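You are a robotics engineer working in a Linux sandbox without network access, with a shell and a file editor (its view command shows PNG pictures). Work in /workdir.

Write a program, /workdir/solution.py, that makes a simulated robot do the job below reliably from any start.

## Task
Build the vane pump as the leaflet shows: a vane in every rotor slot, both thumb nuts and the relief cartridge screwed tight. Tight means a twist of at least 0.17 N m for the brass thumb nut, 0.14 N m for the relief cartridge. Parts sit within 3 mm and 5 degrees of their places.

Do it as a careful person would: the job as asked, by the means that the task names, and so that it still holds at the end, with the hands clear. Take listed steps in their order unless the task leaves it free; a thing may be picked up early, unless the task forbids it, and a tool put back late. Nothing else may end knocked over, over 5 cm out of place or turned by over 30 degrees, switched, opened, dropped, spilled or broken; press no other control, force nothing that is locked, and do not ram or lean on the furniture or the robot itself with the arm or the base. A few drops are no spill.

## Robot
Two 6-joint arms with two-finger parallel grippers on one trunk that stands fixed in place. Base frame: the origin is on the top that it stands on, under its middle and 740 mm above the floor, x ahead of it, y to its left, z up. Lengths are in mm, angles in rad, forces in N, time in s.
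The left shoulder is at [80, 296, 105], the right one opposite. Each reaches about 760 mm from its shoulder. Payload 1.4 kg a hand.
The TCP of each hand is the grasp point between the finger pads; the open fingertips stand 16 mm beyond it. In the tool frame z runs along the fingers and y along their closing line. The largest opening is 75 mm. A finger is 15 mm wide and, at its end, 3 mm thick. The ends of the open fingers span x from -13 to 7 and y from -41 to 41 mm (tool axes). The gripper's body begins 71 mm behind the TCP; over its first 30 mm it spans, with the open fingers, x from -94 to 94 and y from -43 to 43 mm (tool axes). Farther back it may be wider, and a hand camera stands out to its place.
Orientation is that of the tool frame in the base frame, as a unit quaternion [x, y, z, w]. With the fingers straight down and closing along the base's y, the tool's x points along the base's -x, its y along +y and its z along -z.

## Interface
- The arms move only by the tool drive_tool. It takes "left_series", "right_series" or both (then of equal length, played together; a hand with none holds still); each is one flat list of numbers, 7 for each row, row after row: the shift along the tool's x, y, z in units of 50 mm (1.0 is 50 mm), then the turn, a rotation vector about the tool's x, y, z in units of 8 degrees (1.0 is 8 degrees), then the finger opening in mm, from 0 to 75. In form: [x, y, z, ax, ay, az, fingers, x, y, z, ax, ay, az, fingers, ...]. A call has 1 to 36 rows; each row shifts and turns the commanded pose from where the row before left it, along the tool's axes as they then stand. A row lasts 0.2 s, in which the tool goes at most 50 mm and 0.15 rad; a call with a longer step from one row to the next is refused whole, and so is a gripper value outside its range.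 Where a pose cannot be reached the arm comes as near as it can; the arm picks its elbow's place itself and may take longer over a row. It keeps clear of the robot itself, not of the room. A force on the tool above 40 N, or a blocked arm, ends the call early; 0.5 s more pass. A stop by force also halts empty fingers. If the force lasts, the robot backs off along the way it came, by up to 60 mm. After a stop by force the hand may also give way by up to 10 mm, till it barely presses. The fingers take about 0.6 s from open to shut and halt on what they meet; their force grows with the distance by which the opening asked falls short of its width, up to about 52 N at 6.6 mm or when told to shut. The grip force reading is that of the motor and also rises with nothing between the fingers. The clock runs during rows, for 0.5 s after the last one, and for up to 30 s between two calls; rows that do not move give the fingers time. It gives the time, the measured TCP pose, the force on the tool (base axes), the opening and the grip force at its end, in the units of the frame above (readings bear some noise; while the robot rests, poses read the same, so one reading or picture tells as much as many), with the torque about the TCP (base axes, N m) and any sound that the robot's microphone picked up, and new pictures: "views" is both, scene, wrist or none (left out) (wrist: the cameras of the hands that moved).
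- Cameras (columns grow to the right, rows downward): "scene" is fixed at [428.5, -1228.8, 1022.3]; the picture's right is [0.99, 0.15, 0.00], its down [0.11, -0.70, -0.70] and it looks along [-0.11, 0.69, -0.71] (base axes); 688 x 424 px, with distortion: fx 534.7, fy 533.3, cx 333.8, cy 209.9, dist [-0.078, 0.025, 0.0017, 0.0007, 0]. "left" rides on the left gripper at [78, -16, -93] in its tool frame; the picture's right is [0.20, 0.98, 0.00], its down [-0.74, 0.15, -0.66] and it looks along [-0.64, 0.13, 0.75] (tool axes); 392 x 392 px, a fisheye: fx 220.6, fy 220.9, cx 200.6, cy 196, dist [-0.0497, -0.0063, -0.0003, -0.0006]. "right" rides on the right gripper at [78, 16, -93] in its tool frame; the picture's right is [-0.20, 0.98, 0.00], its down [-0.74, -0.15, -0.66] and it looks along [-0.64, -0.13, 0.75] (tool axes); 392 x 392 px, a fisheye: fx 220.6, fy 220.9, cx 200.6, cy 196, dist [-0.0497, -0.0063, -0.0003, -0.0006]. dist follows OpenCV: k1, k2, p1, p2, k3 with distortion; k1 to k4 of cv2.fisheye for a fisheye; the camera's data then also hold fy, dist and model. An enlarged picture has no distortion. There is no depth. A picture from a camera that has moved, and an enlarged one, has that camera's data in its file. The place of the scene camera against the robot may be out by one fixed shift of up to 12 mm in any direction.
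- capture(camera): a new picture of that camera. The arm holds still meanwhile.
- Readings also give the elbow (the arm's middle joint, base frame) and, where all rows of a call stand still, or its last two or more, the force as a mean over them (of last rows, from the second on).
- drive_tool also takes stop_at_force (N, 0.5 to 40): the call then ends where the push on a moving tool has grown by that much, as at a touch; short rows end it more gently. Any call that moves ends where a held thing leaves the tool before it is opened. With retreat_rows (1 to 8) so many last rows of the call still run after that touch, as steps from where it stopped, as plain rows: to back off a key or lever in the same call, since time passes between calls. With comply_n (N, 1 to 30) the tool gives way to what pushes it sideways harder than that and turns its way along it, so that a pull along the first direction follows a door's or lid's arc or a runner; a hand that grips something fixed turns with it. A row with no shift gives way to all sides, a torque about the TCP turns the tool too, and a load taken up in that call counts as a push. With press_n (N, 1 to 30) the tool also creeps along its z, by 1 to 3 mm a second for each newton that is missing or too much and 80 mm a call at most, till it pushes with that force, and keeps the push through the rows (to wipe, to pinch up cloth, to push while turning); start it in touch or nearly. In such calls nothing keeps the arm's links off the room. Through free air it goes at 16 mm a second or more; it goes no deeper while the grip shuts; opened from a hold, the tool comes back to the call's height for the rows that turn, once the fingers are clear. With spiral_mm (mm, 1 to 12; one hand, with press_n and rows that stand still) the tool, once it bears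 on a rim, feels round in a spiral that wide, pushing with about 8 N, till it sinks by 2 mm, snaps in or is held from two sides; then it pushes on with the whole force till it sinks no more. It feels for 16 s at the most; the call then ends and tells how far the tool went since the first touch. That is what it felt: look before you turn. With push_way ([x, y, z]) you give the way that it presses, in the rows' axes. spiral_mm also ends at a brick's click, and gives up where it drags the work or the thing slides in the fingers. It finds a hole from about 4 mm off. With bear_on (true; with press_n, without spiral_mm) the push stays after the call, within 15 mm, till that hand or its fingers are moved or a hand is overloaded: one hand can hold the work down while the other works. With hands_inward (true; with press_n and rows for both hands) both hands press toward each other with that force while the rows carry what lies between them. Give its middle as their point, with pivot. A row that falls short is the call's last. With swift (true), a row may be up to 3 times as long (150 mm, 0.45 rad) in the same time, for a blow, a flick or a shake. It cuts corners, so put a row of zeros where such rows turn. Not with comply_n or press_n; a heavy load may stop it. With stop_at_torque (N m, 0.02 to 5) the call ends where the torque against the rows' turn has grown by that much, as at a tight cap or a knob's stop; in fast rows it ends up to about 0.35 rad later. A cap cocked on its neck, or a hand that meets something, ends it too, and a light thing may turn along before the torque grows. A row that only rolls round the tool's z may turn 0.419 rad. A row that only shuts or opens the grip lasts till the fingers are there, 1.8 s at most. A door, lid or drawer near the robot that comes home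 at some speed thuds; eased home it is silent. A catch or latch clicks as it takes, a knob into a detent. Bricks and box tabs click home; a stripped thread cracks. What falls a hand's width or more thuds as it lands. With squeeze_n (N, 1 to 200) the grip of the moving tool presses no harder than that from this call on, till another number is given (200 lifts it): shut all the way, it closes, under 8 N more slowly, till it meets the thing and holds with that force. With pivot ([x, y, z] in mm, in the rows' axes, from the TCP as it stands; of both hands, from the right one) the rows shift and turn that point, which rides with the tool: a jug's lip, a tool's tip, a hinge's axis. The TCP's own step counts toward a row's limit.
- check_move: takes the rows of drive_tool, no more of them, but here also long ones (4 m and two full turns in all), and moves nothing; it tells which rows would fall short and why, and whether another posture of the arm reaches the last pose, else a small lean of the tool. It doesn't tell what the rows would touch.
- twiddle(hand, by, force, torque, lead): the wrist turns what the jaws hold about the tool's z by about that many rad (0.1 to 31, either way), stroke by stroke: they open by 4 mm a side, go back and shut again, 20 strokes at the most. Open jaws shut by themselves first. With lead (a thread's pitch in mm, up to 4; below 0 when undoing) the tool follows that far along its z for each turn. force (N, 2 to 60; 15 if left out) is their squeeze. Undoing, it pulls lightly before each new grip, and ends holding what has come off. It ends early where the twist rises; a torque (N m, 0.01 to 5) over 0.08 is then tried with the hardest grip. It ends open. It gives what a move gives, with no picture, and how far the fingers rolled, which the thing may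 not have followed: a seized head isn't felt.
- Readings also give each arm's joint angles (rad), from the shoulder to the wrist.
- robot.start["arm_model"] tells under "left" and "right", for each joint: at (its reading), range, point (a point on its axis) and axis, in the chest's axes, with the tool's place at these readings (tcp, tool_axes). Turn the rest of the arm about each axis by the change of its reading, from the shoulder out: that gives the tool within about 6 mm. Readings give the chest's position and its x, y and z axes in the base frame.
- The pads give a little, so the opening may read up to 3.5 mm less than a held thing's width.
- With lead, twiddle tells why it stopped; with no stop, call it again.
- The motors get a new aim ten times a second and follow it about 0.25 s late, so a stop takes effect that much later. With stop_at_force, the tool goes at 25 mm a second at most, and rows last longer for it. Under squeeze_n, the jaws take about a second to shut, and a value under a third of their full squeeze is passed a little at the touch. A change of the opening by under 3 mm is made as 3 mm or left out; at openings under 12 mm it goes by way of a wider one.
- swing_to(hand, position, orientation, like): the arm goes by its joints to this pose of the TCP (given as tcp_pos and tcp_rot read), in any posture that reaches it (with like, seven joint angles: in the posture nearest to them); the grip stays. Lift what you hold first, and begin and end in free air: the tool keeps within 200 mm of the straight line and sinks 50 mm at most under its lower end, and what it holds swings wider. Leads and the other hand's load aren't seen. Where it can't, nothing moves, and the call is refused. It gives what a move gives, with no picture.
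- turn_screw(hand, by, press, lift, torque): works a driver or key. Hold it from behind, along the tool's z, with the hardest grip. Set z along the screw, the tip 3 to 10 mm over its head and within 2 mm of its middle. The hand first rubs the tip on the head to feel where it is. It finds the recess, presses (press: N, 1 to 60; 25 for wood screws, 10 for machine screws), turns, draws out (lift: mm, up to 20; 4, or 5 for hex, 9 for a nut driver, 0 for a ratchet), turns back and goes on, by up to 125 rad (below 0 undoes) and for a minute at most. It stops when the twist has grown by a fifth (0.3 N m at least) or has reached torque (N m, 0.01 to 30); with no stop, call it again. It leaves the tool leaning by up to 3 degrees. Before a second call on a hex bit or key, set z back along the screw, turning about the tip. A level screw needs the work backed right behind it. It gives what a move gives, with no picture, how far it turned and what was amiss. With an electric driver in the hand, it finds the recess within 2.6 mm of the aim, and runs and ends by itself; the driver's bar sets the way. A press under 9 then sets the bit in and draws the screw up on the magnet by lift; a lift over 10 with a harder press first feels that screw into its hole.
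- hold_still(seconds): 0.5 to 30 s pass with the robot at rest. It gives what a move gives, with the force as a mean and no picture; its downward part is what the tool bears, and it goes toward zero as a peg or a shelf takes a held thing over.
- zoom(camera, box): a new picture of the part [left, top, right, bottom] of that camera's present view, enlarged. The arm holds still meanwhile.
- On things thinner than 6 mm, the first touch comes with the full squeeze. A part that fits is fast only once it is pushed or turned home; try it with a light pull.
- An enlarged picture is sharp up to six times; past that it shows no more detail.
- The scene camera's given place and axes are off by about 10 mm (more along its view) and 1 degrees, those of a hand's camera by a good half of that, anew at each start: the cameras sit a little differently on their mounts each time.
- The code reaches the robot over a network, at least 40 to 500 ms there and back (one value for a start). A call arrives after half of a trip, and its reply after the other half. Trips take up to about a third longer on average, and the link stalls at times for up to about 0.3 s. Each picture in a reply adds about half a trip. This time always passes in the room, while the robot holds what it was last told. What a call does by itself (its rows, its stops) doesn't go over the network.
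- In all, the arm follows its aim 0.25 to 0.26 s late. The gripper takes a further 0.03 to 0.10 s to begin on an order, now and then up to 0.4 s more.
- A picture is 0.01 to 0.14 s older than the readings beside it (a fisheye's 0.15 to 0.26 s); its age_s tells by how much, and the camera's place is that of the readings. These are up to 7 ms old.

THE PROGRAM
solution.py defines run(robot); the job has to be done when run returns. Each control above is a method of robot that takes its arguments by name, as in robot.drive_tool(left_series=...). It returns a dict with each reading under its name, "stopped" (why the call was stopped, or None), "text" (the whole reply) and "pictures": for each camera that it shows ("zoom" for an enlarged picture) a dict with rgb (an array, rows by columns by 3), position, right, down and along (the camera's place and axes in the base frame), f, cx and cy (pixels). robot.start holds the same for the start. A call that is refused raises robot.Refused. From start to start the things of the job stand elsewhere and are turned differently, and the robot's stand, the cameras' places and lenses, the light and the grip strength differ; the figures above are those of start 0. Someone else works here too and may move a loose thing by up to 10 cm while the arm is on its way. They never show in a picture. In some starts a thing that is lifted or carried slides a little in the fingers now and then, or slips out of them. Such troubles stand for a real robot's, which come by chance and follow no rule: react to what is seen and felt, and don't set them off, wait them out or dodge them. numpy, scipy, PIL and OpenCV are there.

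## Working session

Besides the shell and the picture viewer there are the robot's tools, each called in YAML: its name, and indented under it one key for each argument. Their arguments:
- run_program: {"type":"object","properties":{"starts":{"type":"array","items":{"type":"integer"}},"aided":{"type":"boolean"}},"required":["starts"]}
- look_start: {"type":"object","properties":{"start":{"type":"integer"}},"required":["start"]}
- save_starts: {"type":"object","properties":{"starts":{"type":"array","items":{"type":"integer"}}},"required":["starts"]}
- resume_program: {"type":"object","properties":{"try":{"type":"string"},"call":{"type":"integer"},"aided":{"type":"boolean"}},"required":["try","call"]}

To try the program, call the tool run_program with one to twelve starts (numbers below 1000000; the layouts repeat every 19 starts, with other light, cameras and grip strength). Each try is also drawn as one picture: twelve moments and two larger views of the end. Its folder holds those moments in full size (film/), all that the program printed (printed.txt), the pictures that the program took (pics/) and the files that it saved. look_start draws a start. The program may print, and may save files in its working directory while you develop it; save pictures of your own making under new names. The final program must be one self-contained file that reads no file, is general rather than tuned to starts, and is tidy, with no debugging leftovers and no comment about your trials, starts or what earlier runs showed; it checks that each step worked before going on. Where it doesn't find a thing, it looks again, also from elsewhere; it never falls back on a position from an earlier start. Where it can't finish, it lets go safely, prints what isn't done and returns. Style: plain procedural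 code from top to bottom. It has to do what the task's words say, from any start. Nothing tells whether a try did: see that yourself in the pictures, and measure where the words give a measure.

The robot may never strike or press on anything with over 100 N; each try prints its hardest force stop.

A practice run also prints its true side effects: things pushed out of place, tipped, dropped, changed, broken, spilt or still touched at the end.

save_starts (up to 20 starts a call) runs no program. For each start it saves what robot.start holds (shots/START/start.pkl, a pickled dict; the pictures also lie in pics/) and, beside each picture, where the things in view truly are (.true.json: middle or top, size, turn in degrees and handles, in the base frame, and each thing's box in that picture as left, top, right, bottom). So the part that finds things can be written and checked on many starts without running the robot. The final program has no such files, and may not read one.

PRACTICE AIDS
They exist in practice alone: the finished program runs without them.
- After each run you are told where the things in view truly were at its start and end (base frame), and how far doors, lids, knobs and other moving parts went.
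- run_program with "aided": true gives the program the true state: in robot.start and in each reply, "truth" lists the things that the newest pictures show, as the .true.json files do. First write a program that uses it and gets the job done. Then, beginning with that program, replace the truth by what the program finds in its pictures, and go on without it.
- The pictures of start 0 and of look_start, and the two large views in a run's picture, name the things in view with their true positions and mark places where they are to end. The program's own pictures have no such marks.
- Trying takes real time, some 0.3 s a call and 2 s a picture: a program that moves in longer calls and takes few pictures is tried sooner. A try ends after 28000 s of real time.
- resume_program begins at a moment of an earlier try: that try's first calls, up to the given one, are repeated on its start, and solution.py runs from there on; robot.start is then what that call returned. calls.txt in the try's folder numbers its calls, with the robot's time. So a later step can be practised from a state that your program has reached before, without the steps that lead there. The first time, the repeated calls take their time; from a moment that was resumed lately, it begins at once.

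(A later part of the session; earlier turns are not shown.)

```bash
cd /workdir; ls; wc -l src/*.py; cat dev/run.py; cat src/a_geo.py src/b_*.py
```

```text
dev
mont.py
pics
runs
shots
solution.py
src
start0
v
  221 src/a_geo.py
  179 src/b_shapes.py
  181 src/c_vision.py
  152 src/d_arm.py
  244 src/e_plan.py
  281 src/f_look.py
  183 src/g_find.py
  250 src/h_hand.py
  188 src/i_job.py
  148 src/j_screw.py
   76 src/k_run.py
 2103 total
# shared by development programs
import sys,os,glob,pickle,time,json,traceback
for _f in sorted(glob.glob('/workdir/src/*.py')): exec(compile(open(_f).read(),_f,'exec'),globals())
import types;_m=types.ModuleType('recmod');_m.Record=Record;Record.__module__='recmod';sys.modules['recmod']=_m
np.set_printoptions(precision=2,suppress=True,linewidth=220)
START=int(os.getcwd().split('start')[-1].split('_')[0]) if 'start' in os.getcwd() else -1
_log=open('log.txt','w') if START>=0 else sys.stdout
def log(*a): print('%6.1f'%getattr(world,'reply',{}).get('clock',0),*a,file=_log,flush=True)
KEEP=[];REC=[];NV=[0]
def pack(view): return dict(rgb=cv2.imencode('.png',view.rgb)[1],T=view.T,f=view.f,centre=view.centre)
def keep(tag,view,arm,**kw):
    NV[0]+=1
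    with open('keep.pkl','ab') as f:
        pickle.dump(dict(tag=tag,n=NV[0],view=pack(view),h=arm.name,hand=hand_pose(arm),read=arm.read,play=arm.play,mount=arm.mount,width=arm.width,belief=world.belief,
          things=[(t.kind.name,t.T,t.doubt) for t in world.things],truth=world.reply.get('truth'),clock=world.reply['clock'],**kw),f)
def dump(**kw): pickle.dump(dict(rec=REC,**kw),open('data.pkl','wb'))
def truthT(t): return pose([t['centre'][0],t['centre'][1],t['foot_top_z'][0]],(0,0,t['yaw']*DEG))
def dt(A,B): return twist(inv(A)@B)*[1,1,1,57.3,57.3,57.3]
def note(tag,*a):
    if tag=='first':
        sights,pumps,leaflets=a
        log('pumps',[('%.2f'%p.score,int(p.length),p.T[:3,3].round(),round(yaw_of(p.T)/DEG)) for p in pumps])
        log('leafs',[('%.2f'%p.score,int(p.length),p.T[:3,3].round(),round(yaw_of(p.T)/DEG)) for p in leaflets])
        for (v,_),arm in zip(sights,world.arms+world.arms): keep('first',v,arm)
    elif len(a)==4 and hasattr(a[1],'rgb'):
        arm,view,found,T=a
        keep(tag,view,arm,T=found.T,T0=T,score=found.score)
        log('#%d'%NV[0],tag,arm.name[0],'f%d'%view.f,'score %.2f'%found.score,'len %d'%found.length,dt(T,found.T))
    elif tag=='red': log('red %.2f'%(a[0]/max(a[1],1)),*a)
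    else: log(tag,*a)
_send=send
def send(arm,aims,grip=None,**o):
    r0,a0=arm.read,arm.aim
    r=_send(arm,aims,grip,**o)
    REC.append(dict(h=arm.name,a0=a0,aims=np.array(aims),r0=r0,r1=arm.read,heading=arm.heading,clock=r['clock'],o=o,F=r[arm.name+'_contact_force'],held=arm.held is not None))
    if r['stopped']: log('STOPPED',r['stopped'])
    return r
def start_things(n):
    out={}
    for f in glob.glob(f'/workdir/shots/{n%19}/pics/*.true.json'):
        for t in json.load(open(f))['things']: out[(t['name'],tuple(t.get('centre',t.get('top',[]))))]=t
    return list(out.values())
def guarded(body):
    def run(robot):
        try: body(robot)
        except Exception: log(traceback.format_exc());print(traceback.format_exc()[-700:])
        log('cpu',time.process_time());dump()
    return run
class Counting:
    def __init__(s,robot,n=0): s.r=robot;s.n=n;s.start=robot.start;s.Refused=robot.Refused
    def __getattr__(s,k):
        f=getattr(s.r,k)
        def g(**kw):
            s.n+=1
            return f(**kw)
        return g
ALLK={k:v for k,v in globals().items() if isinstance(v,Record) and hasattr(v,'blocks')}
class Pk(pickle.Pickler):
    def persistent_id(s,o):
        if isinstance(o,Counting): return 'robot'
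        if isinstance(o,Record):
            for k,v in ALLK.items():
                if o is v: return k
def checkpoint(name,**kw):
    with open(f'ck_{name}.pkl','wb') as f: Pk(f).dump((vars(world),world.robot.n,kw))
    log('CHECKPOINT',name,'call',world.robot.n)
def restore(robot,path):
    class Un(pickle.Unpickler):
        def persistent_load(s,k): return robot if k=='robot' else ALLK[k]
    w,robot.n,kw=Un(open('/workdir/runs/'+path,'rb')).load()
    vars(world).update(w);log('restored',robot.start['clock'],world.reply['clock'])
    return Record(**kw)
def guarded(body):
    def run(robot):
        try: body(Counting(robot))
        except Exception: log(traceback.format_exc());print(traceback.format_exc()[-500:])
        log('cpu',time.process_time());dump()
    return run
def truth_of(name): return [(t['centre'],t['yaw'],t['tilt']) for t in world.reply.get('truth',{}).get('things',[]) if name in t['name']] if isinstance(world.reply.get('truth'),dict) else [(t['centre'],t['yaw'],t['tilt']) for t in world.reply.get('truth') or [] if name in t['name']]

_attempt=attempt;_run=run;NSTEP=[0]
def attempt(step,*a):
    checkpoint('s%d'%NSTEP[0]);log('STEP',NSTEP[0],step.__name__,[getattr(x,'name',x) for x in a]);NSTEP[0]+=1
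    return _attempt(step,*a)
_note=note
def note(tag,*a):
    _note(tag,*a)
    if tag=='TROUBLE': log('   ',' < '.join('%s:%d'%(f.name,f.lineno) for f in traceback.extract_tb(a[0].__traceback__)[::-1]))
def go_on(robot,path,last=99):
    restore(robot,path);k=NSTEP[0]=int(path.split('_s')[-1][:-4])
    for name,*st in STEPS[k:last+1]:
        if not attempt(*st): print('Not done',name);break
    attempt(withdraw)
class Abort(Exception): pass
NT=[0];LIMIT=dict(troubles=6,clock=2700)
_note2=note
def note(tag,*a):
    _note2(tag,*a)
    NT[0]+=tag=='TROUBLE'
    if NT[0]>=LIMIT['troubles'] or world.reply['clock']>LIMIT['clock']: raise Abort('dev abort')
import os

os.environ.setdefault('OPENBLAS_NUM_THREADS', '1')

from itertools import islice, product
from math import cos, sin

import cv2
import numpy as np
from numpy.linalg import inv, norm
from scipy.optimize import linear_sum_assignment
from scipy.spatial import ConvexHull, cKDTree
from scipy.spatial.transform import Rotation

cv2.setNumThreads(1)
PI = np.pi
DEG = PI / 180
UP = np.array([0., 0., 1.])


class Record:
    """A few named values."""

    def __init__(self, **values):
        vars(self).update(values)


class Trouble(Exception):
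    """A step did not work."""


# ---------------------------------------------------------------- poses

def pose(p=(0, 0, 0), turn=(0, 0, 0)):
    """A 4 x 4 pose from a place and a rotation vector."""
    T = np.eye(4)
    T[:3, :3] = cv2.Rodrigues(np.array(turn, float))[0]
    T[:3, 3] = p
    return T


def shift(x=0., y=0., z=0.):
    return np.array([[1, 0, 0, x], [0, 1, 0, y], [0, 0, 1, z], [0, 0, 0, 1.]])


def rot_x(a):
    return np.array([[1, 0, 0, 0], [0, cos(a), -sin(a), 0], [0, sin(a), cos(a), 0], [0, 0, 0, 1.]])


def rot_y(a):
    return np.array([[cos(a), 0, sin(a), 0], [0, 1, 0, 0], [-sin(a), 0, cos(a), 0], [0, 0, 0, 1.]])


def rot_z(a):
    return np.array([[cos(a), -sin(a), 0, 0], [sin(a), cos(a), 0, 0], [0, 0, 1, 0], [0, 0, 0, 1.]])


def twist(T):
    """The six numbers (place, rotation vector) that pose() makes T from."""
    R = T[:3, :3]
    w = np.array([R[2, 1] - R[1, 2], R[0, 2] - R[2, 0], R[1, 0] - R[0, 1]]) / 2
    s, c = norm(w), (np.trace(R) - 1) / 2
    if c < 0 and s < 1e-3:
        return np.r_[T[:3, 3], cv2.Rodrigues(R)[0].ravel()]
    return np.r_[T[:3, 3], w * (np.arctan2(s, c) / s if s > 1e-12 else 1)]


def moved(T, points):
    return np.asarray(points, float) @ T[:3, :3].T + T[:3, 3]


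def yaw_of(T):
    return np.arctan2(T[1, 0] - T[0, 1], T[0, 0] + T[1, 1])


def tilt_of(T):
    return np.arccos(np.clip(T[2, 2], -1, 1))


def wrap(a, period=2 * PI):
    return (a + period / 2) % period - period / 2


def unit(v):
    return v / (norm(v, axis=-1, keepdims=True) + 1e-12)


def blend(A, B, s):
    """The pose at the share s of the straight way from A to B."""
    d = twist(inv(A) @ B) * s
    return A @ pose(d[:3], d[3:])


# ---------------------------------------------------------------- shapes
# A shape is a list of convex solids and a table of short pieces of its edges. A row of the table
# holds the piece's middle, the way to its end, the normals of the two faces that meet there, a flag
# for a crease (other edges show only where they are the outline), and how deep in a hole it lies.

def edge_rows(a, b, n1, n2, crease, step, sunk=0.):
    n = max(1, int(round(norm(b - a) / step)))
    points = a + (b - a) * ((np.arange(n) + 0.5) / n)[:, None]
    return np.c_[points, np.tile(np.r_[(b - a) / (2 * n), n1, n2, crease, sunk], (n, 1))]


def solid(*levels, step=2.):
    """The convex solid round some (outline, height) levels."""
    points = np.vstack([np.c_[outline, np.full(len(outline), z)] for outline, z in levels])
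    hull = ConvexHull(points)
    planes, rows = hull.equations, []
    for i, k in product(range(len(planes)), range(3)):
        j = hull.neighbors[i, k]
        flat = planes[i, :3] @ planes[j, :3]
        if j > i and flat < 0.9999:
            a, b = points[np.delete(hull.simplices[i], k)]
            rows.append(edge_rows(a, b, planes[i, :3], planes[j, :3], flat < 0.8, step))
    planes = planes[np.unique(planes.round(3) + 0., axis=0, return_index=True)[1]]
    return Record(solids=[(planes, points[hull.vertices])], edges=np.vstack(rows))


def mark(outline, z, normal=UP, step=2.):
    """A closed line on a face: a hole's rim or a print."""
    points = np.c_[outline, np.full(len(outline), z)]
    rows = [edge_rows(a, b, normal, normal, 1, step) for a, b in zip(points, np.roll(points, 1, 0))]
    return Record(solids=[], edges=np.vstack(rows))


def hole(rim, foot, z, depth, step=2.):
    """A hole in the level z whose bevel runs from the outline rim down to the outline foot."""
    points, rows = np.c_[foot, np.full(len(foot), z - depth)], []
    for a, b in zip(points, np.roll(points, -1, 0)):
        normal = unit(unit(np.cross(UP, b - a)) + 0.8 * UP)
        rows.append(edge_rows(a, b, normal, normal, 1, step, depth))
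    return joined(mark(rim, z, step=step), Record(solids=[], edges=np.vstack(rows)))


def unmarked(shape):
    """The shape as something that only hides what lies behind it."""
    return Record(solids=shape.solids, edges=shape.edges[:0])


def placed(T, shape):
    R, e = T[:3, :3], shape.edges
    edges = np.c_[moved(T, e[:, :3]), e[:, 3:6] @ R.T, e[:, 6:9] @ R.T, e[:, 9:12] @ R.T, e[:, 12:]]
    back = inv(T)
    return Record(solids=[(planes @ back, moved(T, corners)) for planes, corners in shape.solids], edges=edges)


def joined(*shapes):
    return Record(solids=[s for shape in shapes for s in shape.solids],
                  edges=np.vstack([np.zeros((0, 14))] + [shape.edges for shape in shapes]))


def corners_of(shape):
    return np.vstack([corners for _, corners in shape.solids])


def circle(r, n=24, x=0., y=0., phase=0.):
    a = phase + np.arange(n) * 2 * PI / n
    return np.c_[x + r * np.cos(a), y + r * np.sin(a)]


def rectangle(length, width, x=0., y=0.):
    return np.array([[1, 1], [-1, 1], [-1, -1], [1, -1]]) * [length / 2, width / 2] + [x, y]


def bevelled(outline, z0, z1, bevel, step=2.):
    """A prism with bevelled top and bottom edges; outline(inset) gives its outline."""
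    return solid((outline(bevel), z0), (outline(0), z0 + bevel), (outline(0), z1 - bevel), (outline(bevel), z1),
                 step=step)


def capped(outline, z0, z1, bevel, step=2.):
    """A prism with a bevelled top edge."""
    return solid((outline(0), z0), (outline(0), z1 - bevel), (outline(bevel), z1), step=step)


def prism(outline, z0, z1, step=2.):
    return solid((outline, z0), (outline, z1), step=step)


def knurled(tips, valleys, teeth, z0, z1, bevel, step=2.):
    """A toothed wheel with bevelled ends; its solid is the core inside the teeth."""
    star = circle(1, 2 * teeth)
    radii = np.tile([tips, valleys], teeth)[:, None]
    rings = np.array([np.c_[star * (radii - inset), np.full(len(star), z)]
                      for inset, z in ((bevel, z0), (0, z0 + bevel), (0, z1 - bevel), (bevel, z1))])
    ahead = np.roll(rings, -1, 1)
    sides = unit(np.cross(ahead[:-1] - rings[:-1], rings[1:] - rings[:-1]))
    faces = [np.tile(-UP, (len(star), 1)), *sides, np.tile(UP, (len(star), 1))]
    rows = [edge_rows(rings[k, i], ahead[k, i], faces[k][i], faces[k + 1][i], 1, step)
            for k, i in product(range(4), range(len(star)))]
    rows += [edge_rows(rings[1, i], rings[2, i], sides[1, i - 1], sides[1, i], 1, step) for i in range(0, len(star), 2)]
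    core = bevelled(lambda i: circle(valleys - 0.03 - i, teeth, phase=PI / teeth), z0, z1, bevel)
    return Record(solids=core.solids, edges=np.vstack(rows))


def band(radius, z):
    """A line round a shaft."""
    points = np.c_[circle(radius + 0.05), np.full(24, z)]
    rows = [edge_rows(a, b, *[unit((a + b) * [1, 1, 0])] * 2, 1, 9) for a, b in zip(points, np.roll(points, 1, 0))]
    return Record(solids=[], edges=np.vstack(rows))


def hidden(eye, points, solids, slack=0.3):
    """Which points are hidden from the eye by one of the solids."""
    span = norm(eye - points, axis=1)
    way = (eye - points) / span[:, None]
    out = np.zeros(len(points), bool)
    for planes, corners in solids:
        middle = corners.mean(0)
        radius = norm(corners - middle, axis=1).max()
        along = ((middle - points) * way).sum(1)
        near = np.flatnonzero(~out & (along > -radius)
                              & (((middle - points) ** 2).sum(1) - along ** 2 < radius ** 2))
        if len(near):
            rate = way[near] @ planes[:, :3].T
            t = -(points[near] @ planes[:, :3].T + planes[:, 3] + 0.02) / np.where(abs(rate) < 1e-9, 1e-9, rate)
            enter = np.where(rate < -1e-9, t, 0).max(1).clip(0)
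            leave = np.minimum(np.where(rate >= -1e-9, t, np.inf).min(1), span[near])
            out[near] = leave - enter > slack
    return out


# ---------------------------------------------------------------- the things of the job
# The pump's frame lies on the table under the shaft, with x toward the relief port. A loose part's
# frame is in the middle of its underside as it is fitted, with x along its long side.

STUD_X, PORT_X = 40., 92.1
BODY_TOP, PORT_FOOT, PORT_TOP, SHAFT_TOP, STUD_TOP = 44., 18.8, 33.5, 74.2, 95.6
PLATE_TOP = BODY_TOP + 8
RING_TOP = PLATE_TOP + 24
COVER_TOP = RING_TOP + 12
POCKETS = list(product((-60, -20, 20, 60), (-20, 20)))
IN_SLOT = [rot_z(k * PI / 4) @ shift(15.5) for k in range(8)]
IN_POCKET = [shift(x, y, 4) @ rot_z(PI / 2) for x, y in POCKETS]


def lozenge(grow):
    """The outline that body, plate, ring and cover share, grown by so much."""
    a = np.array([13.5, 41, 66]) * DEG
    r = np.array([10.6, 10.7, 10.9]) + grow
    quarter = np.r_[np.c_[STUD_X + r * np.cos(a), r * np.sin(a)], circle(30 + grow, 32, phase=PI / 32)[5:8]]
    return np.vstack([quarter * signs for signs in product((1, -1), repeat=2)])


def stud_holes(z):
    return joined(*[hole(circle(4.47, 16, x), circle(3.48, 16, x), z, 1) for x in (-STUD_X, STUD_X)])


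def pump_shape():
    base = 8.05
    bits = [bevelled(lambda i: rectangle(200.2 - 2 * i, 100.2 - 2 * i, 25), 0, 8, 1.7, 3),
            capped(lambda i: lozenge(4.2 - i), base, BODY_TOP, 1.5),
            capped(lambda i: circle(6.85 - i), BODY_TOP + 0.05, 51.5, 0.6),
            capped(lambda i: rectangle(9.05 - 2 * i, 9.05 - 2 * i), BODY_TOP, SHAFT_TOP, 1.24),
            capped(lambda i: rectangle(36.2 - 2 * i, 28 - 2 * i, 58), base, 29.8, 3),
            prism(rectangle(34, 36, PORT_X), base, PORT_TOP),
            hole(circle(7.68, 24, PORT_X), circle(6.55, 24, PORT_X), PORT_TOP, 1.15),
            mark(rectangle(70.1, 14.05, 62.15, -38.1), base)]
    for side in (-1, 1):
        bits.append(capped(lambda i: circle(3 - i, 16, side * STUD_X), BODY_TOP + 0.05, STUD_TOP, 1))
        bits += [prism(circle(4.5, 6, 25 + end * 88.3, side * 39.2), base, 10.1) for end in (-1, 1)]
        plug = joined(prism(circle(12.1, 6, phase=PI / 6), 28, 42.25), capped(lambda i: circle(8.95 - i), 42.3, 49.15, 0.9))
        bits.append(placed(pose((0, 0, 24.85), (-side * PI / 2, 0, 0)), plug))
    return joined(*bits)


def plate_shape():
    bits = [bevelled(lambda i: lozenge(-i), 0, 8, 0.45), stud_holes(8),
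            hole(circle(8.8, 16, phase=PI / 16), circle(7.8, 16, phase=PI / 16), 8, 1)]
    for k in range(4):
        a = (45 + 90 * k + np.linspace(-24, 24, 5)) * DEG
        arc = np.c_[np.cos(a), np.sin(a)]
        bits.append(mark(np.r_[15.47 * arc, 19.5 * arc[::-1]], 8))
    return joined(*bits)


def ring_shape():
    bore = circle(1, 36)
    return joined(capped(lambda i: lozenge(-i), 0, 24, 0.5), stud_holes(24),
                  hole(bore * [26.5, 23.1], bore * [25.5, 22.1], 24, 1))


def cover_shape():
    sleeves = [mark(circle(r / np.cos(PI / 12), 12, x, phase=PI / 12), 12.05)
               for r in (5, 6) for x in (-STUD_X, STUD_X)]
    return joined(prism(lozenge(0), 0, 12), *sleeves)


def rotor_shape():
    def land(inset):
        half, r = 2.29 + inset, 21 - inset
        a = np.linspace(-1, 1, 4) * (PI / 8 - np.arcsin(half / r))
        return np.r_[[[half / sin(PI / 8), 0]], r * np.c_[np.cos(a), np.sin(a)]]

    hub = capped(lambda i: circle((9 - i) / cos(PI / 8), 8, phase=PI / 8), 0, 24, 0.82, 1.5)
    shape = joined(hub, *[placed(rot_z((k + 0.5) * PI / 4), capped(land, 0, 24, 0.82, 1.5)) for k in range(8)])
    shape.edges = shape.edges[shape.edges[:, 2] > 0.5]
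    return shape


def vane_shape():
    return bevelled(lambda i: np.r_[rectangle(11 - 2 * i, 3), rectangle(10, 4 - 2 * i)], 0, 24, 0.5, 1.5)


def holder_shape():
    pockets = [hole(rectangle(6.4, 13.6, x, y), rectangle(4.8, 12, x, y), 12, 0.8, 1.5) for x, y in POCKETS]
    return joined(prism(rectangle(160, 70), 0, 12, 4), *pockets)


def block_shape():
    return joined(prism(rectangle(50, 50), 0, 18, 3), mark(circle(7.5), 18))


def nut_shape():
    return joined(knurled(12.5, 11.84, 24, 2.94, 13, 0.34), unmarked(prism(circle(6), 0, 2.9)),
                  hole(circle(3.79, 16), circle(3.35, 16), 13.05, 0.44))


def cartridge_shape():
    return joined(bevelled(lambda i: circle(6 - i), 0, 19, 1.23), band(5.95, 5.52), band(5.95, 6.53),
                  unmarked(prism(circle(10), 16, 24)), knurled(13, 12.27, 20, 23.94, 41.94, 0.5))


def leaflet_shape():
    """The frame is in the middle of the sheet's lower edge, with x to the reader's right."""
    prints = [mark(rectangle(137, 68, 100.5, 46), 0.05, step=10), mark(rectangle(400, 88, 0, 227), 0.05, step=14)]
    sheet = joined(prism(rectangle(420, 302, 0, 151), -2, 0, 10), *prints)
    return joined(placed(rot_x(60.8 * DEG), sheet), prism(rectangle(420, 200, 0, 101), 0, 2, 10))


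# Cuts through a finger: z, x of the front, y of the pad, y of the outer face, x of the back.
FINGER = np.array([(16, 5.3, 0, 2.2, -5.7), (14.44, 5.1, 0, 3.12, -7.5), (1.85, 5.05, 0.05, 5.37, -18.8),
                   (-11.47, 5.3, 0.84, 7.6, -30.9), (-40, 5.5, 2.25, 19.36, -53.8), (-64, 5.5, 3, 25, -75)])


def fingers_shape(opening):
    """Both fingers in the tool frame; only their outlines count as edges."""
    bits = []
    for side, k in product((-1, 1), range(len(FINGER) - 1)):
        bit = solid(*[((np.array([[front, pad], [front, outer], [back, pad + 1], [back, pad]]) + [0, opening / 2])
                       * [1, side], z) for z, front, pad, outer, back in FINGER[k:k + 2]], step=1.5)
        e = bit.edges
        e[:, 12] = 0
        bit.edges = e[((abs(e[:, 5]) > 1e-3) | (e[:, 2] > 15)) & (e[:, 2] > -40)]
        bits.append(bit)
    return joined(*bits)


def kind_of(name, shape, period=2 * PI, **more):
    """A kind of thing. It looks the same after a turn by period; blocks are the corners of its bulk."""
    usual = dict(name=name, shape=shape, period=period, blocks=[corners_of(shape)], rest=0., spins=[np.eye(4)],
                 radius=norm(corners_of(shape)[:, :2], axis=1).max(), upright=None, turned=np.eye(4), makeshift=(),
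                 tolerance=(0.6, 1.8, 0.02, 0.014), drop=0., proud=3., tight=0.)
    return Record(**{**usual, **more})


def lying(kind, turned, **more):
    """The same kind of thing on its side; turned takes it there."""
    shape = placed(turned, kind.shape)
    same = {name: vars(kind)[name] for name in ('weight', 'tolerance', 'entry', 'drop')}
    return kind_of(kind.name, shape, upright=kind, turned=turned, rest=-corners_of(shape)[:, 2].min(), **same, **more)


PUMP = kind_of('pump body', pump_shape())
PUMP.blocks = [corners for _, corners in PUMP.shape.solids if corners[:, 2].max() > 11 or np.ptp(corners[:, 0]) > 50]
LEAFLET = kind_of('leaflet', leaflet_shape())
HOLDER = kind_of('vane holder', holder_shape(), PI)
HOLDER.blocks = [corners_of(joined(HOLDER.shape, prism(rectangle(124, 51), 12, 28)))]
BLOCK = kind_of('cartridge holder', block_shape(), PI / 2)

# A part weighs weight (N). It is gripped with the fingertips at the height tip of its frame, closing
# along its y turned by one of turns, where it is width wide; makeshift are further grips (place along
# x, turn, width) that only serve to bring it nearer. spins are turns that shift its teeth. It begins to
# go on at the height entry over its seat, lined up within tolerance (sideways, in height, in tilt and
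# in turn). It is let go at the height drop, and then stands no more than proud over its seat. If it has
# a thread, it is tight at the twist tight (N m).
FLANKS = np.array([0, 11.25, -11.25, 22.5, -22.5, 180, 191.25, 168.75, 202.5, 157.5]) * DEG
OFF_MIDDLE = [(x, turn, 60) for x in (-14, 14) for turn in np.array([0, 28, -28, 180, 208, 152]) * DEG]
LOBES = [(x, turn, 80 - 1.2 * abs(x)) for x in (-40, -28, 28, 40) for turn in FLANKS]
ASKEW = ([(0, turn * DEG, 31) for turn in (22, -22, 202, 158)]
         + [(-12, turn * DEG, 44) for turn in (75, 90, 105, -75, -90, -105)])
PLATE = kind_of('port plate', plate_shape(), PI, weight=2.4, tip=2., turns=FLANKS, width=60, makeshift=OFF_MIDDLE,
                entry=STUD_TOP - BODY_TOP)
ROTOR = kind_of('rotor', rotor_shape(), PI / 4, weight=1.8, tip=8., turns=(np.arange(8) + 0.5) * PI / 4, width=42,
                entry=SHAFT_TOP - PLATE_TOP)
RING = kind_of('cam ring', ring_shape(), PI, weight=3.7, tip=7., turns=FLANKS, width=60, makeshift=OFF_MIDDLE,
               entry=STUD_TOP - PLATE_TOP)
VANE = kind_of('vane', vane_shape(), PI, weight=0., tip=15., turns=(0, PI), width=4, entry=24., drop=14., proud=8.,
               tolerance=(0.55, 1.8, 0.02, 0.03))
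COVER = kind_of('cover', cover_shape(), PI, weight=0.6, tip=3., turns=FLANKS, width=60, makeshift=OFF_MIDDLE + LOBES,
                entry=STUD_TOP - RING_TOP)
NUT = kind_of('thumb nut', nut_shape(), PI / 12, weight=0.4, tip=3.5, turns=np.arange(12) * PI / 6, width=25,
              spins=[rot_z(a * DEG) for a in (0, 5, -5)], entry=STUD_TOP - COVER_TOP, drop=7., proud=10.,
              tight=0.17, tolerance=(0.6, 1.8, 0.02, 0.1))
CARTRIDGE = kind_of('relief cartridge', cartridge_shape(), PI / 10, weight=0.8, tip=28., turns=np.arange(10) * PI / 5,
                    width=26, spins=[rot_z(a * DEG) for a in (0, 6, -6)], entry=PORT_TOP - PORT_FOOT, drop=6.,
                    proud=8.5, tight=0.14, tolerance=(0.7, 1.8, 0.02, 0.1))
LYING_CARTRIDGE = lying(CARTRIDGE, rot_y(PI / 2) @ shift(0, 0, -33), tip=-7., turns=(0, PI), width=26,
                        spins=[rot_x(a * DEG) for a in (0, 6, -6)], makeshift=ASKEW)
```

```bash
cd /workdir; cat src/c_vision.py src/d_arm.py
```

```text
# ---------------------------------------------------------------- fitting shapes to pictures
# A view is an enlarged picture (which has no distortion) with the pose of its camera.

def make_view(picture, camera):
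    rgb = np.asarray(picture['rgb'])[..., :3]
    return Record(rgb=rgb, T=camera, f=picture['f'], centre=np.array([picture['cx'], picture['cy']]), edges=None)


def slopes(rgb):
    """How steeply the colour changes at each pixel, and in which direction."""
    smooth = cv2.GaussianBlur(np.asarray(rgb, np.float32), (0, 0), 0.7)
    gx, gy = (cv2.Scharr(smooth, cv2.CV_32F, dx, 1 - dx, scale=1 / 32) for dx in (1, 0))
    xx, xy, yy = (gx * gx).sum(2), (gx * gy).sum(2), (gy * gy).sum(2)
    return np.sqrt(np.hypot(xx - yy, 2 * xy)), 0.5 * np.arctan2(2 * xy, xx - yy)


def project(view, points):
    d = (points - view.T[:3, 3]) @ view.T[:3, :3]
    return view.centre + view.f * d[..., :2] / np.maximum(d[..., 2:], 1e-3)


def in_picture(view, uv, margin=2):
    return ((uv > margin) & (uv < np.array(view.rgb.shape[1::-1]) - 1 - margin)).all(-1)


def sample(image, uv):
    """The image's values at a list or a grid of places."""
    uv = np.asarray(uv, np.float32)
    if uv.ndim == 2:
        grid = np.resize(uv, (len(uv) // 1000 + 1, 1000, 2))
        return sample(image, grid).reshape(-1, *image.shape[2:])[:len(uv)]
    return cv2.remap(image, uv[..., 0], uv[..., 1], cv2.INTER_LINEAR, borderMode=cv2.BORDER_REPLICATE)


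def seen_edges(eye, shape, T, screens=()):
    """The rows of the shape's edge table that show to the eye when the shape is at T."""
    back = inv(T)
    e = shape.edges
    to_eye = unit(moved(back, eye) - e[:, :3])
    a, b = (to_eye * e[:, 6:9]).sum(1), (to_eye * e[:, 9:12]).sum(1)
    e = e[(a * b < 0) | ((e[:, 12] > 0) & (a > 0.08) & (b > 0.08))]
    e = e[~hidden(moved(back, eye), e[:, :3] + 3 * e[:, 13:] * unit(moved(back, eye) - e[:, :3]), shape.solids)]
    return e[~hidden(eye, moved(T, e[:, :3]), [s for screen in screens for s in screen.solids])]


def picture_edges(view):
    """The edge points of the picture, with their normals and how clear each is (0 to 1)."""
    if view.edges is None:
        size, angle = slopes(view.rgb)
        grain = max(2., 3 * np.percentile(size[::3, ::3], 35))
        j, i = np.nonzero((size > grain) & (size > 0.3 * cv2.dilate(size, np.ones((5, 5)))))
        uv, normals = np.c_[i, j].astype(float), np.c_[np.cos(angle[j, i]), np.sin(angle[j, i])]
        left, right = (sample(size, (uv + s * normals)) for s in (-1, 1))
        mid = size[j, i]
        peak = (mid > left) & (mid >= right) & in_picture(view, uv)
        uv += normals * (0.5 * (left - right) / np.minimum(left + right - 2 * mid, -1e-6))[:, None]
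        clear = (mid[peak] - 0.8 * grain) / (mid[peak] + 0.8 * grain)
        view.edges = Record(uv=uv[peak], normals=normals[peak], clear=clear, tree=cKDTree(uv[peak]))
    return view.edges


def pair_edges(view, rows, T, reach):
    """Pairs the edge rows of a shape at T with the picture's edge points within reach pixels."""
    points = moved(T, rows[:, :3])
    uv = project(view, points)
    along = project(view, points + rows[:, 3:6] @ T[:3, :3].T) - uv
    half = norm(along, axis=1)
    across = unit(along[:, ::-1] * [1, -1])
    edges = picture_edges(view)
    lists = edges.tree.query_ball_point(uv, np.hypot(half, reach))
    i = np.repeat(np.arange(len(uv)), [len(near) for near in lists])
    j = np.concatenate([[], *lists]).astype(int)
    d = edges.uv[j] - uv[i]
    agree = (edges.normals[j] * across[i]).sum(1) ** 2
    keep = (abs((d * along[i]).sum(1)) <= half[i] ** 2) & (agree > 0.8)
    i, j, d, agree = i[keep], j[keep], d[keep], agree[keep]
    to_camera = inv(view.T) @ T
    c = moved(to_camera, rows[:, :3])
    pull = np.c_[across, -(across * c[:, :2]).sum(1) / c[:, 2]] * view.f / c[:, 2:] @ to_camera[:3, :3]
    return Record(J=np.c_[pull, np.cross(rows[:, :3], pull)], length=2 * half, row=i, point=j,
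                  offset=(d * across[i]).sum(1), clear=edges.clear[j] * np.minimum(1, 8 * (agree - 0.8)))


def pair_weights(pairs, moves, width):
    """How much each pair counts once the rows have moved across themselves by so many pixels."""
    near = np.exp(-0.5 * ((pairs.offset - moves[pairs.row]) / width) ** 2)
    weights = pairs.clear * near / (np.bincount(pairs.point, near)[pairs.point] + 0.15)
    claimed = np.bincount(pairs.row, weights, len(moves))
    return weights / np.maximum(claimed / (pairs.length + 0.5), 1)[pairs.row]


def fit(sights, T, spread, widths=(5, 3, 2, 1.3, 0.9, 0.7), anchor=None):
    """Moves a thing from T till its edges lie on those of the pictures.

    A sight is a view, the thing's shape in it, and the shapes that may hide it there.
    spread is how far (mm and rad, in the shape's axes) it may plausibly be from the anchor, or
    from T. The result holds the pose and its covariance, the length in pixels of the edges that
    should show, and the share of them that was found.
    """
    anchor = T if anchor is None else anchor
    prior = np.diag(1 / np.asarray(spread, float) ** 2)
    result = Record(T=T, score=0., length=0., cov=inv(prior))
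    for width in widths:
        paired = []
        for view, shape, screens in sights:
            rows = seen_edges(view.T[:3, 3], shape, T, screens)
            rows = rows[in_picture(view, project(view, moved(T, rows[:, :3])))]
            if len(rows):
                paired.append(pair_edges(view, rows, T, 3 * width + 1))
        if not paired:
            return result
        length = sum(pairs.length.sum() for pairs in paired)
        noise = width ** 2 * max(5., length / 150)
        away, step = twist(inv(anchor) @ T), np.zeros(6)
        for _ in range(6):
            info, push = prior, -prior @ away
            for pairs in paired:
                weights = pair_weights(pairs, pairs.J @ step, width) / noise
                info = info + (pairs.J.T * np.bincount(pairs.row, weights, len(pairs.J))) @ pairs.J
                push = push + pairs.J.T @ np.bincount(pairs.row, weights * pairs.offset, len(pairs.J))
            step = np.linalg.solve(info, push)
        T = T @ pose(step[:3], step[3:])
        found = sum(pair_weights(pairs, pairs.J @ step, 0.6).sum() for pairs in paired)
        result = Record(T=T, score=found / length, length=length, cov=inv(info))
    return result


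def top_view(view, centre, half, z, grain):
    """The picture as seen from above on the level z, and which of its pixels are real."""
    ticks = np.arange(-int(half / grain), int(half / grain) + 1) * grain
    x, y = np.meshgrid(centre[0] + ticks, centre[1] + ticks)
    uv = project(view, np.dstack([x, y, np.full_like(x, z)]))
    shrink = grain * view.f / norm(view.T[:3, 3] - [*centre[:2], z])
    rgb = cv2.GaussianBlur(view.rgb, (0, 0), 0.35 * shrink) if shrink > 1.5 else view.rgb
    return sample(rgb, uv.clip(-9, 2000)), in_picture(view, uv)


def direction_maps(rgb, real):
    """For each of 12 directions, how clearly an edge of that direction runs near each pixel."""
    size, angle = slopes(rgb)
    ridge = size > 0.75 * cv2.dilate(size, np.ones((3, 3)))
    clear = np.maximum(size - 1.5, 0) * ridge * real
    clear = clear / (clear + 6)
    maps = []
    for k in range(12):
        m = (clear * np.cos(angle - k * PI / 12) ** 12).astype(np.float32)
        m = cv2.GaussianBlur(cv2.dilate(m, np.ones((2, 2)), anchor=(k % 2, k % 2)), (0, 0), 0.9)
        maps.append(m - 0.5 * cv2.blur(m, (15, 15)))
    return maps


def search(view, shape, T, radius, turns, grain, screens=(), keep=3):
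    """The best poses for the shape within radius of T, level with it and turned by one of turns."""
    eye = view.T[:3, 3]
    corners = moved(T, corners_of(shape))
    z = corners[:, 2].mean()
    layouts = []
    for turn in turns:
        U = pose(T[:3, 3], (0, 0, turn)) @ shift(*-T[:3, 3]) @ T
        rows = seen_edges(eye, shape, U, screens)
        rows = rows[::len(rows) // 250 + 1]
        ends = [moved(U, rows[:, :3] + s * rows[:, 3:6]) - eye for s in (0, 0.1)]
        a, b = (eye[:2] + e[:, :2] * (z - eye[2]) / np.minimum(e[:, 2:], -1) for e in ends)
        directions = np.round(np.arctan2((a - b)[:, 0], (b - a)[:, 1]) / (PI / 12)).astype(int) % 12
        layouts.append((U, np.round((a - T[:2, 3]) / grain).astype(int).clip(-300, 300), directions))
    r = int(radius / grain) + 1
    n = r + max(abs(cells).max(initial=0) for _, cells, _ in layouts) + 1
    maps = direction_maps(*top_view(view, T[:2, 3], (n + 0.5) * grain, z, grain))
    scores = np.zeros((len(layouts), 2 * r + 1, 2 * r + 1), np.float32)
    for score, (_, cells, directions) in zip(scores, layouts):
        for (i, j), k in zip(cells + n - r, directions):
            score += maps[k][j:j + 2 * r + 1, i:i + 2 * r + 1]
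        score /= max(len(cells), 1)
    best = []
    for _ in range(keep):
        k, j, i = np.unravel_index(scores.argmax(), scores.shape)
        best.append((scores[k, j, i], shift((i - r) * grain, (j - r) * grain) @ layouts[k][0]))
        scores[max(k - 2, 0):k + 3, max(j - 4, 0):j + 5, max(i - 4, 0):i + 5] = -1
    return best


# ---------------------------------------------------------------- the arms
# Joints, from the shoulder out: swing, shoulder, elbow, wrist pitch, wrist yaw, roll.

LOWEST = np.array([-2.5, -1.5, 0.32, -1.5, -1.5, -2.02])
HIGHEST = np.array([2.5, 2.0, 3.0, 1.505, 1.5, 2.02])
AXES = (2, 1, 1, 1, 0, 2)
UPPER_ARM, FOREARM, WRIST, HAND = 264., (245., 60.), 74., np.array([44., 0., 166.3])
FRICTION = np.array([5.5, 15.5, 12.5, 8.5, 9.5, 10.5]) / 1000  # how far a joint trails its command
BACKLASH = np.array([2.7, 1., 0.1, 1.1, 2., 2.2]) / 1000
STIFFNESS = np.array([80., 80., 80., 10., 10., 10.]) * 1000  # N mm / rad
DOWN = rot_y(PI)

world = Record()


def other_arm(arm):
    return world.arms[arm is world.arms[0]]


def link_poses(arm, q):
    """The frames of the six joints, and last that of the tool."""
    frames = [shift(*arm.base) @ rot_z(q[0])]
    frames.append(frames[-1] @ shift(20) @ rot_y(q[1]))
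    frames.append(frames[-1] @ shift(0, 0, UPPER_ARM) @ rot_y(q[2] - PI / 2))
    frames.append(frames[-1] @ shift(FOREARM[0], 0, FOREARM[1]) @ rot_y(q[3] - PI / 2))
    frames.append(frames[-1] @ shift(0, 0, -WRIST) @ rot_x(q[4]))
    frames.append(frames[-1] @ rot_z(q[5]))
    return frames + [frames[-1] @ DOWN @ shift(*HAND)]


def tool_pose(arm, q):
    return link_poses(arm, q)[-1]


def joints_for(arm, T):
    """The joint angles that put the tool at T; not numbers where the arm is too short."""
    w = T[:3, 3] - T[:3, :3] @ HAND - arm.base
    swing = np.arctan2(w[1], w[0])
    M = rot_z(-swing) @ T @ DOWN
    pitch = np.arctan2(M[0, 2], M[2, 2])
    out, up = np.hypot(w[0], w[1]) - 20 + WRIST * sin(pitch), w[2] + WRIST * cos(pitch)
    fore = np.hypot(*FOREARM)
    bend = (out ** 2 + up ** 2 - UPPER_ARM ** 2 - fore ** 2) / (2 * UPPER_ARM * fore)
    if abs(bend) > 1:
        return np.full(6, np.nan)
    bend = np.arccos(bend)
    shoulder = np.arctan2(out, up) - np.arctan2(fore * sin(bend), UPPER_ARM + fore * cos(bend))
    elbow = bend + np.arctan2(FOREARM[1], FOREARM[0])
    return np.array([swing, shoulder, elbow, pitch + PI - shoulder - elbow,
                     -np.arcsin(np.clip(M[1, 2], -1, 1)), np.arctan2(M[1, 0], M[1, 1])])


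def joint_torques(frames, point, force, first=0):
    """What a force at a point of the arm, beyond joint number first, does to the joints up to it."""
    levers = np.array([point - F[:3, 3] for F in frames[:6]])
    axes = np.array([F[:3, k] for F, k in zip(frames, AXES)])
    return (np.cross(levers, force) * axes).sum(1) * (np.arange(6) <= first)


def joint_errors(arm, q, belief=None):
    """How far the true joint angles lie from those read: six offsets, and sag under the arm's weight."""
    errors = (world.belief if belief is None else belief)[arm.slots]
    frames = link_poses(arm, q)
    weights = [(1, (frames[1] + frames[2])[:3, 3] / 2, 12), (2, (frames[2] + frames[3])[:3, 3] / 2, 10),
               (4, frames[4][:3, 3], 9), (5, moved(frames[6], (-30, 0, -100)), 9)]
    load = sum(joint_torques(frames, point, -weight * UP, joint) for joint, point, weight in weights) / 1000
    return errors[:6] + load * [0, errors[6], errors[7], errors[8], errors[8], 0]


def true_joints(arm, belief=None):
    return arm.read - arm.play + joint_errors(arm, arm.read, belief)


def hand_pose(arm, belief=None):
    return tool_pose(arm, true_joints(arm, belief))


def slack(arm, q):
    """How far the true angles q are from the nearest stop of a joint; below zero beyond it."""
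    if np.isnan(q[0]):
        return -1.
    errors = world.belief[arm.slots]
    read = q - errors[:6] - np.array([0, 8, 0, 0, 0, 0]) * errors[6] - np.array([0, 0, 5.6, 0, 0, 0]) * errors[7]
    return min((read - LOWEST).min(), (HIGHEST - read).min(), (q - LOWEST).min() + 0.015, (HIGHEST - q).min() + 0.015)


def camera_pose(picture):
    axes = np.c_[picture['right'], picture['down'], picture['along']]
    return pose(picture['position'], Rotation.from_matrix(axes).as_rotvec())


def read_joints(arm, reply):
    """The joint angles of a reply, refined by the place of the tool that comes with them."""
    j = reply[arm.name + '_joint angles']
    T = tool_pose(arm, [-arm.side * j[0], j[1], j[3], j[4], arm.side * (j[5] - PI / 2), arm.side * j[6]])
    T[:3, 3] += 0.7 * (reply[arm.name + '_tcp_pos'] - T[:3, 3])
    return joints_for(arm, T)


def take_reading(reply):
    world.reply = reply
    for arm in world.arms:
        q = read_joints(arm, reply)
        arm.play = np.clip(arm.play + q - arm.read, -BACKLASH, BACKLASH)
        arm.read, arm.width = q, reply[arm.name + '_width']
    return reply


def new_arm(name, side, start):
    arm = Record(name=name, side=side, base=np.round(start['chest position']) + [60, 300 * side, 0], grip=75.,
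                 held=None, doubt=25., lessons=[], play=np.zeros(6), bias=np.zeros(6), friction=FRICTION.copy(), heading=np.zeros(6),
                 lens=start['pictures'][name], slots=slice(3, 12) if side > 0 else slice(12, 21))
    arm.read = arm.aim = read_joints(arm, start)
    arm.mount = inv(tool_pose(arm, arm.read)) @ camera_pose(arm.lens)
    return arm


def send(arm, aims, grip=None, **options):
    """Commands these joint angles one after another, in as many rows as it takes."""
    arm.grip = arm.grip if grip is None else float(np.clip(grip, 0, 75))
    rows, T = [], tool_pose(arm, arm.aim)
    for aim in aims:
        aim = np.clip(aim, LOWEST - 0.025, HIGHEST + 0.025)
        d = twist(inv(T) @ tool_pose(arm, aim))
        n = int(max(norm(d[:3]) / 42, norm(d[3:]) / 0.13)) + 1
        for k in range(1, n + 1):
            U = tool_pose(arm, arm.aim + (aim - arm.aim) * k / n)
            d = twist(inv(T) @ U)
            rows.append([*d[:3] / 50, *d[3:] / (8 * DEG), arm.grip])
            T = U
        arm.aim = aim
    for k in range(0, len(rows), 36):
        series = {arm.name + '_series': [round(float(x), 7) for row in rows[k:k + 36] for x in row]}
        reply = take_reading(world.robot.drive_tool(**series, **options))
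        if reply['stopped']:
            anchor(arm)
            raise Trouble('the %s arm was stopped: %s' % (arm.name, reply['stopped']))
    return reply


def anchor(arm):
    """Sets the command to where the arm is, for the robot changes it at a stop and in its own motions."""
    arm.aim = arm.read.clip(LOWEST, HIGHEST)
    T = tool_pose(arm, arm.aim)
    try:
        world.robot.swing_to(hand=arm.name, position=T[:3, 3].tolist(), like=world.reply[arm.name + '_joint angles'],
                             orientation=Rotation.from_matrix(T[:3, :3]).as_quat().tolist())
    except world.robot.Refused:
        pass
    take_reading(world.robot.hold_still(seconds=0.5))
```

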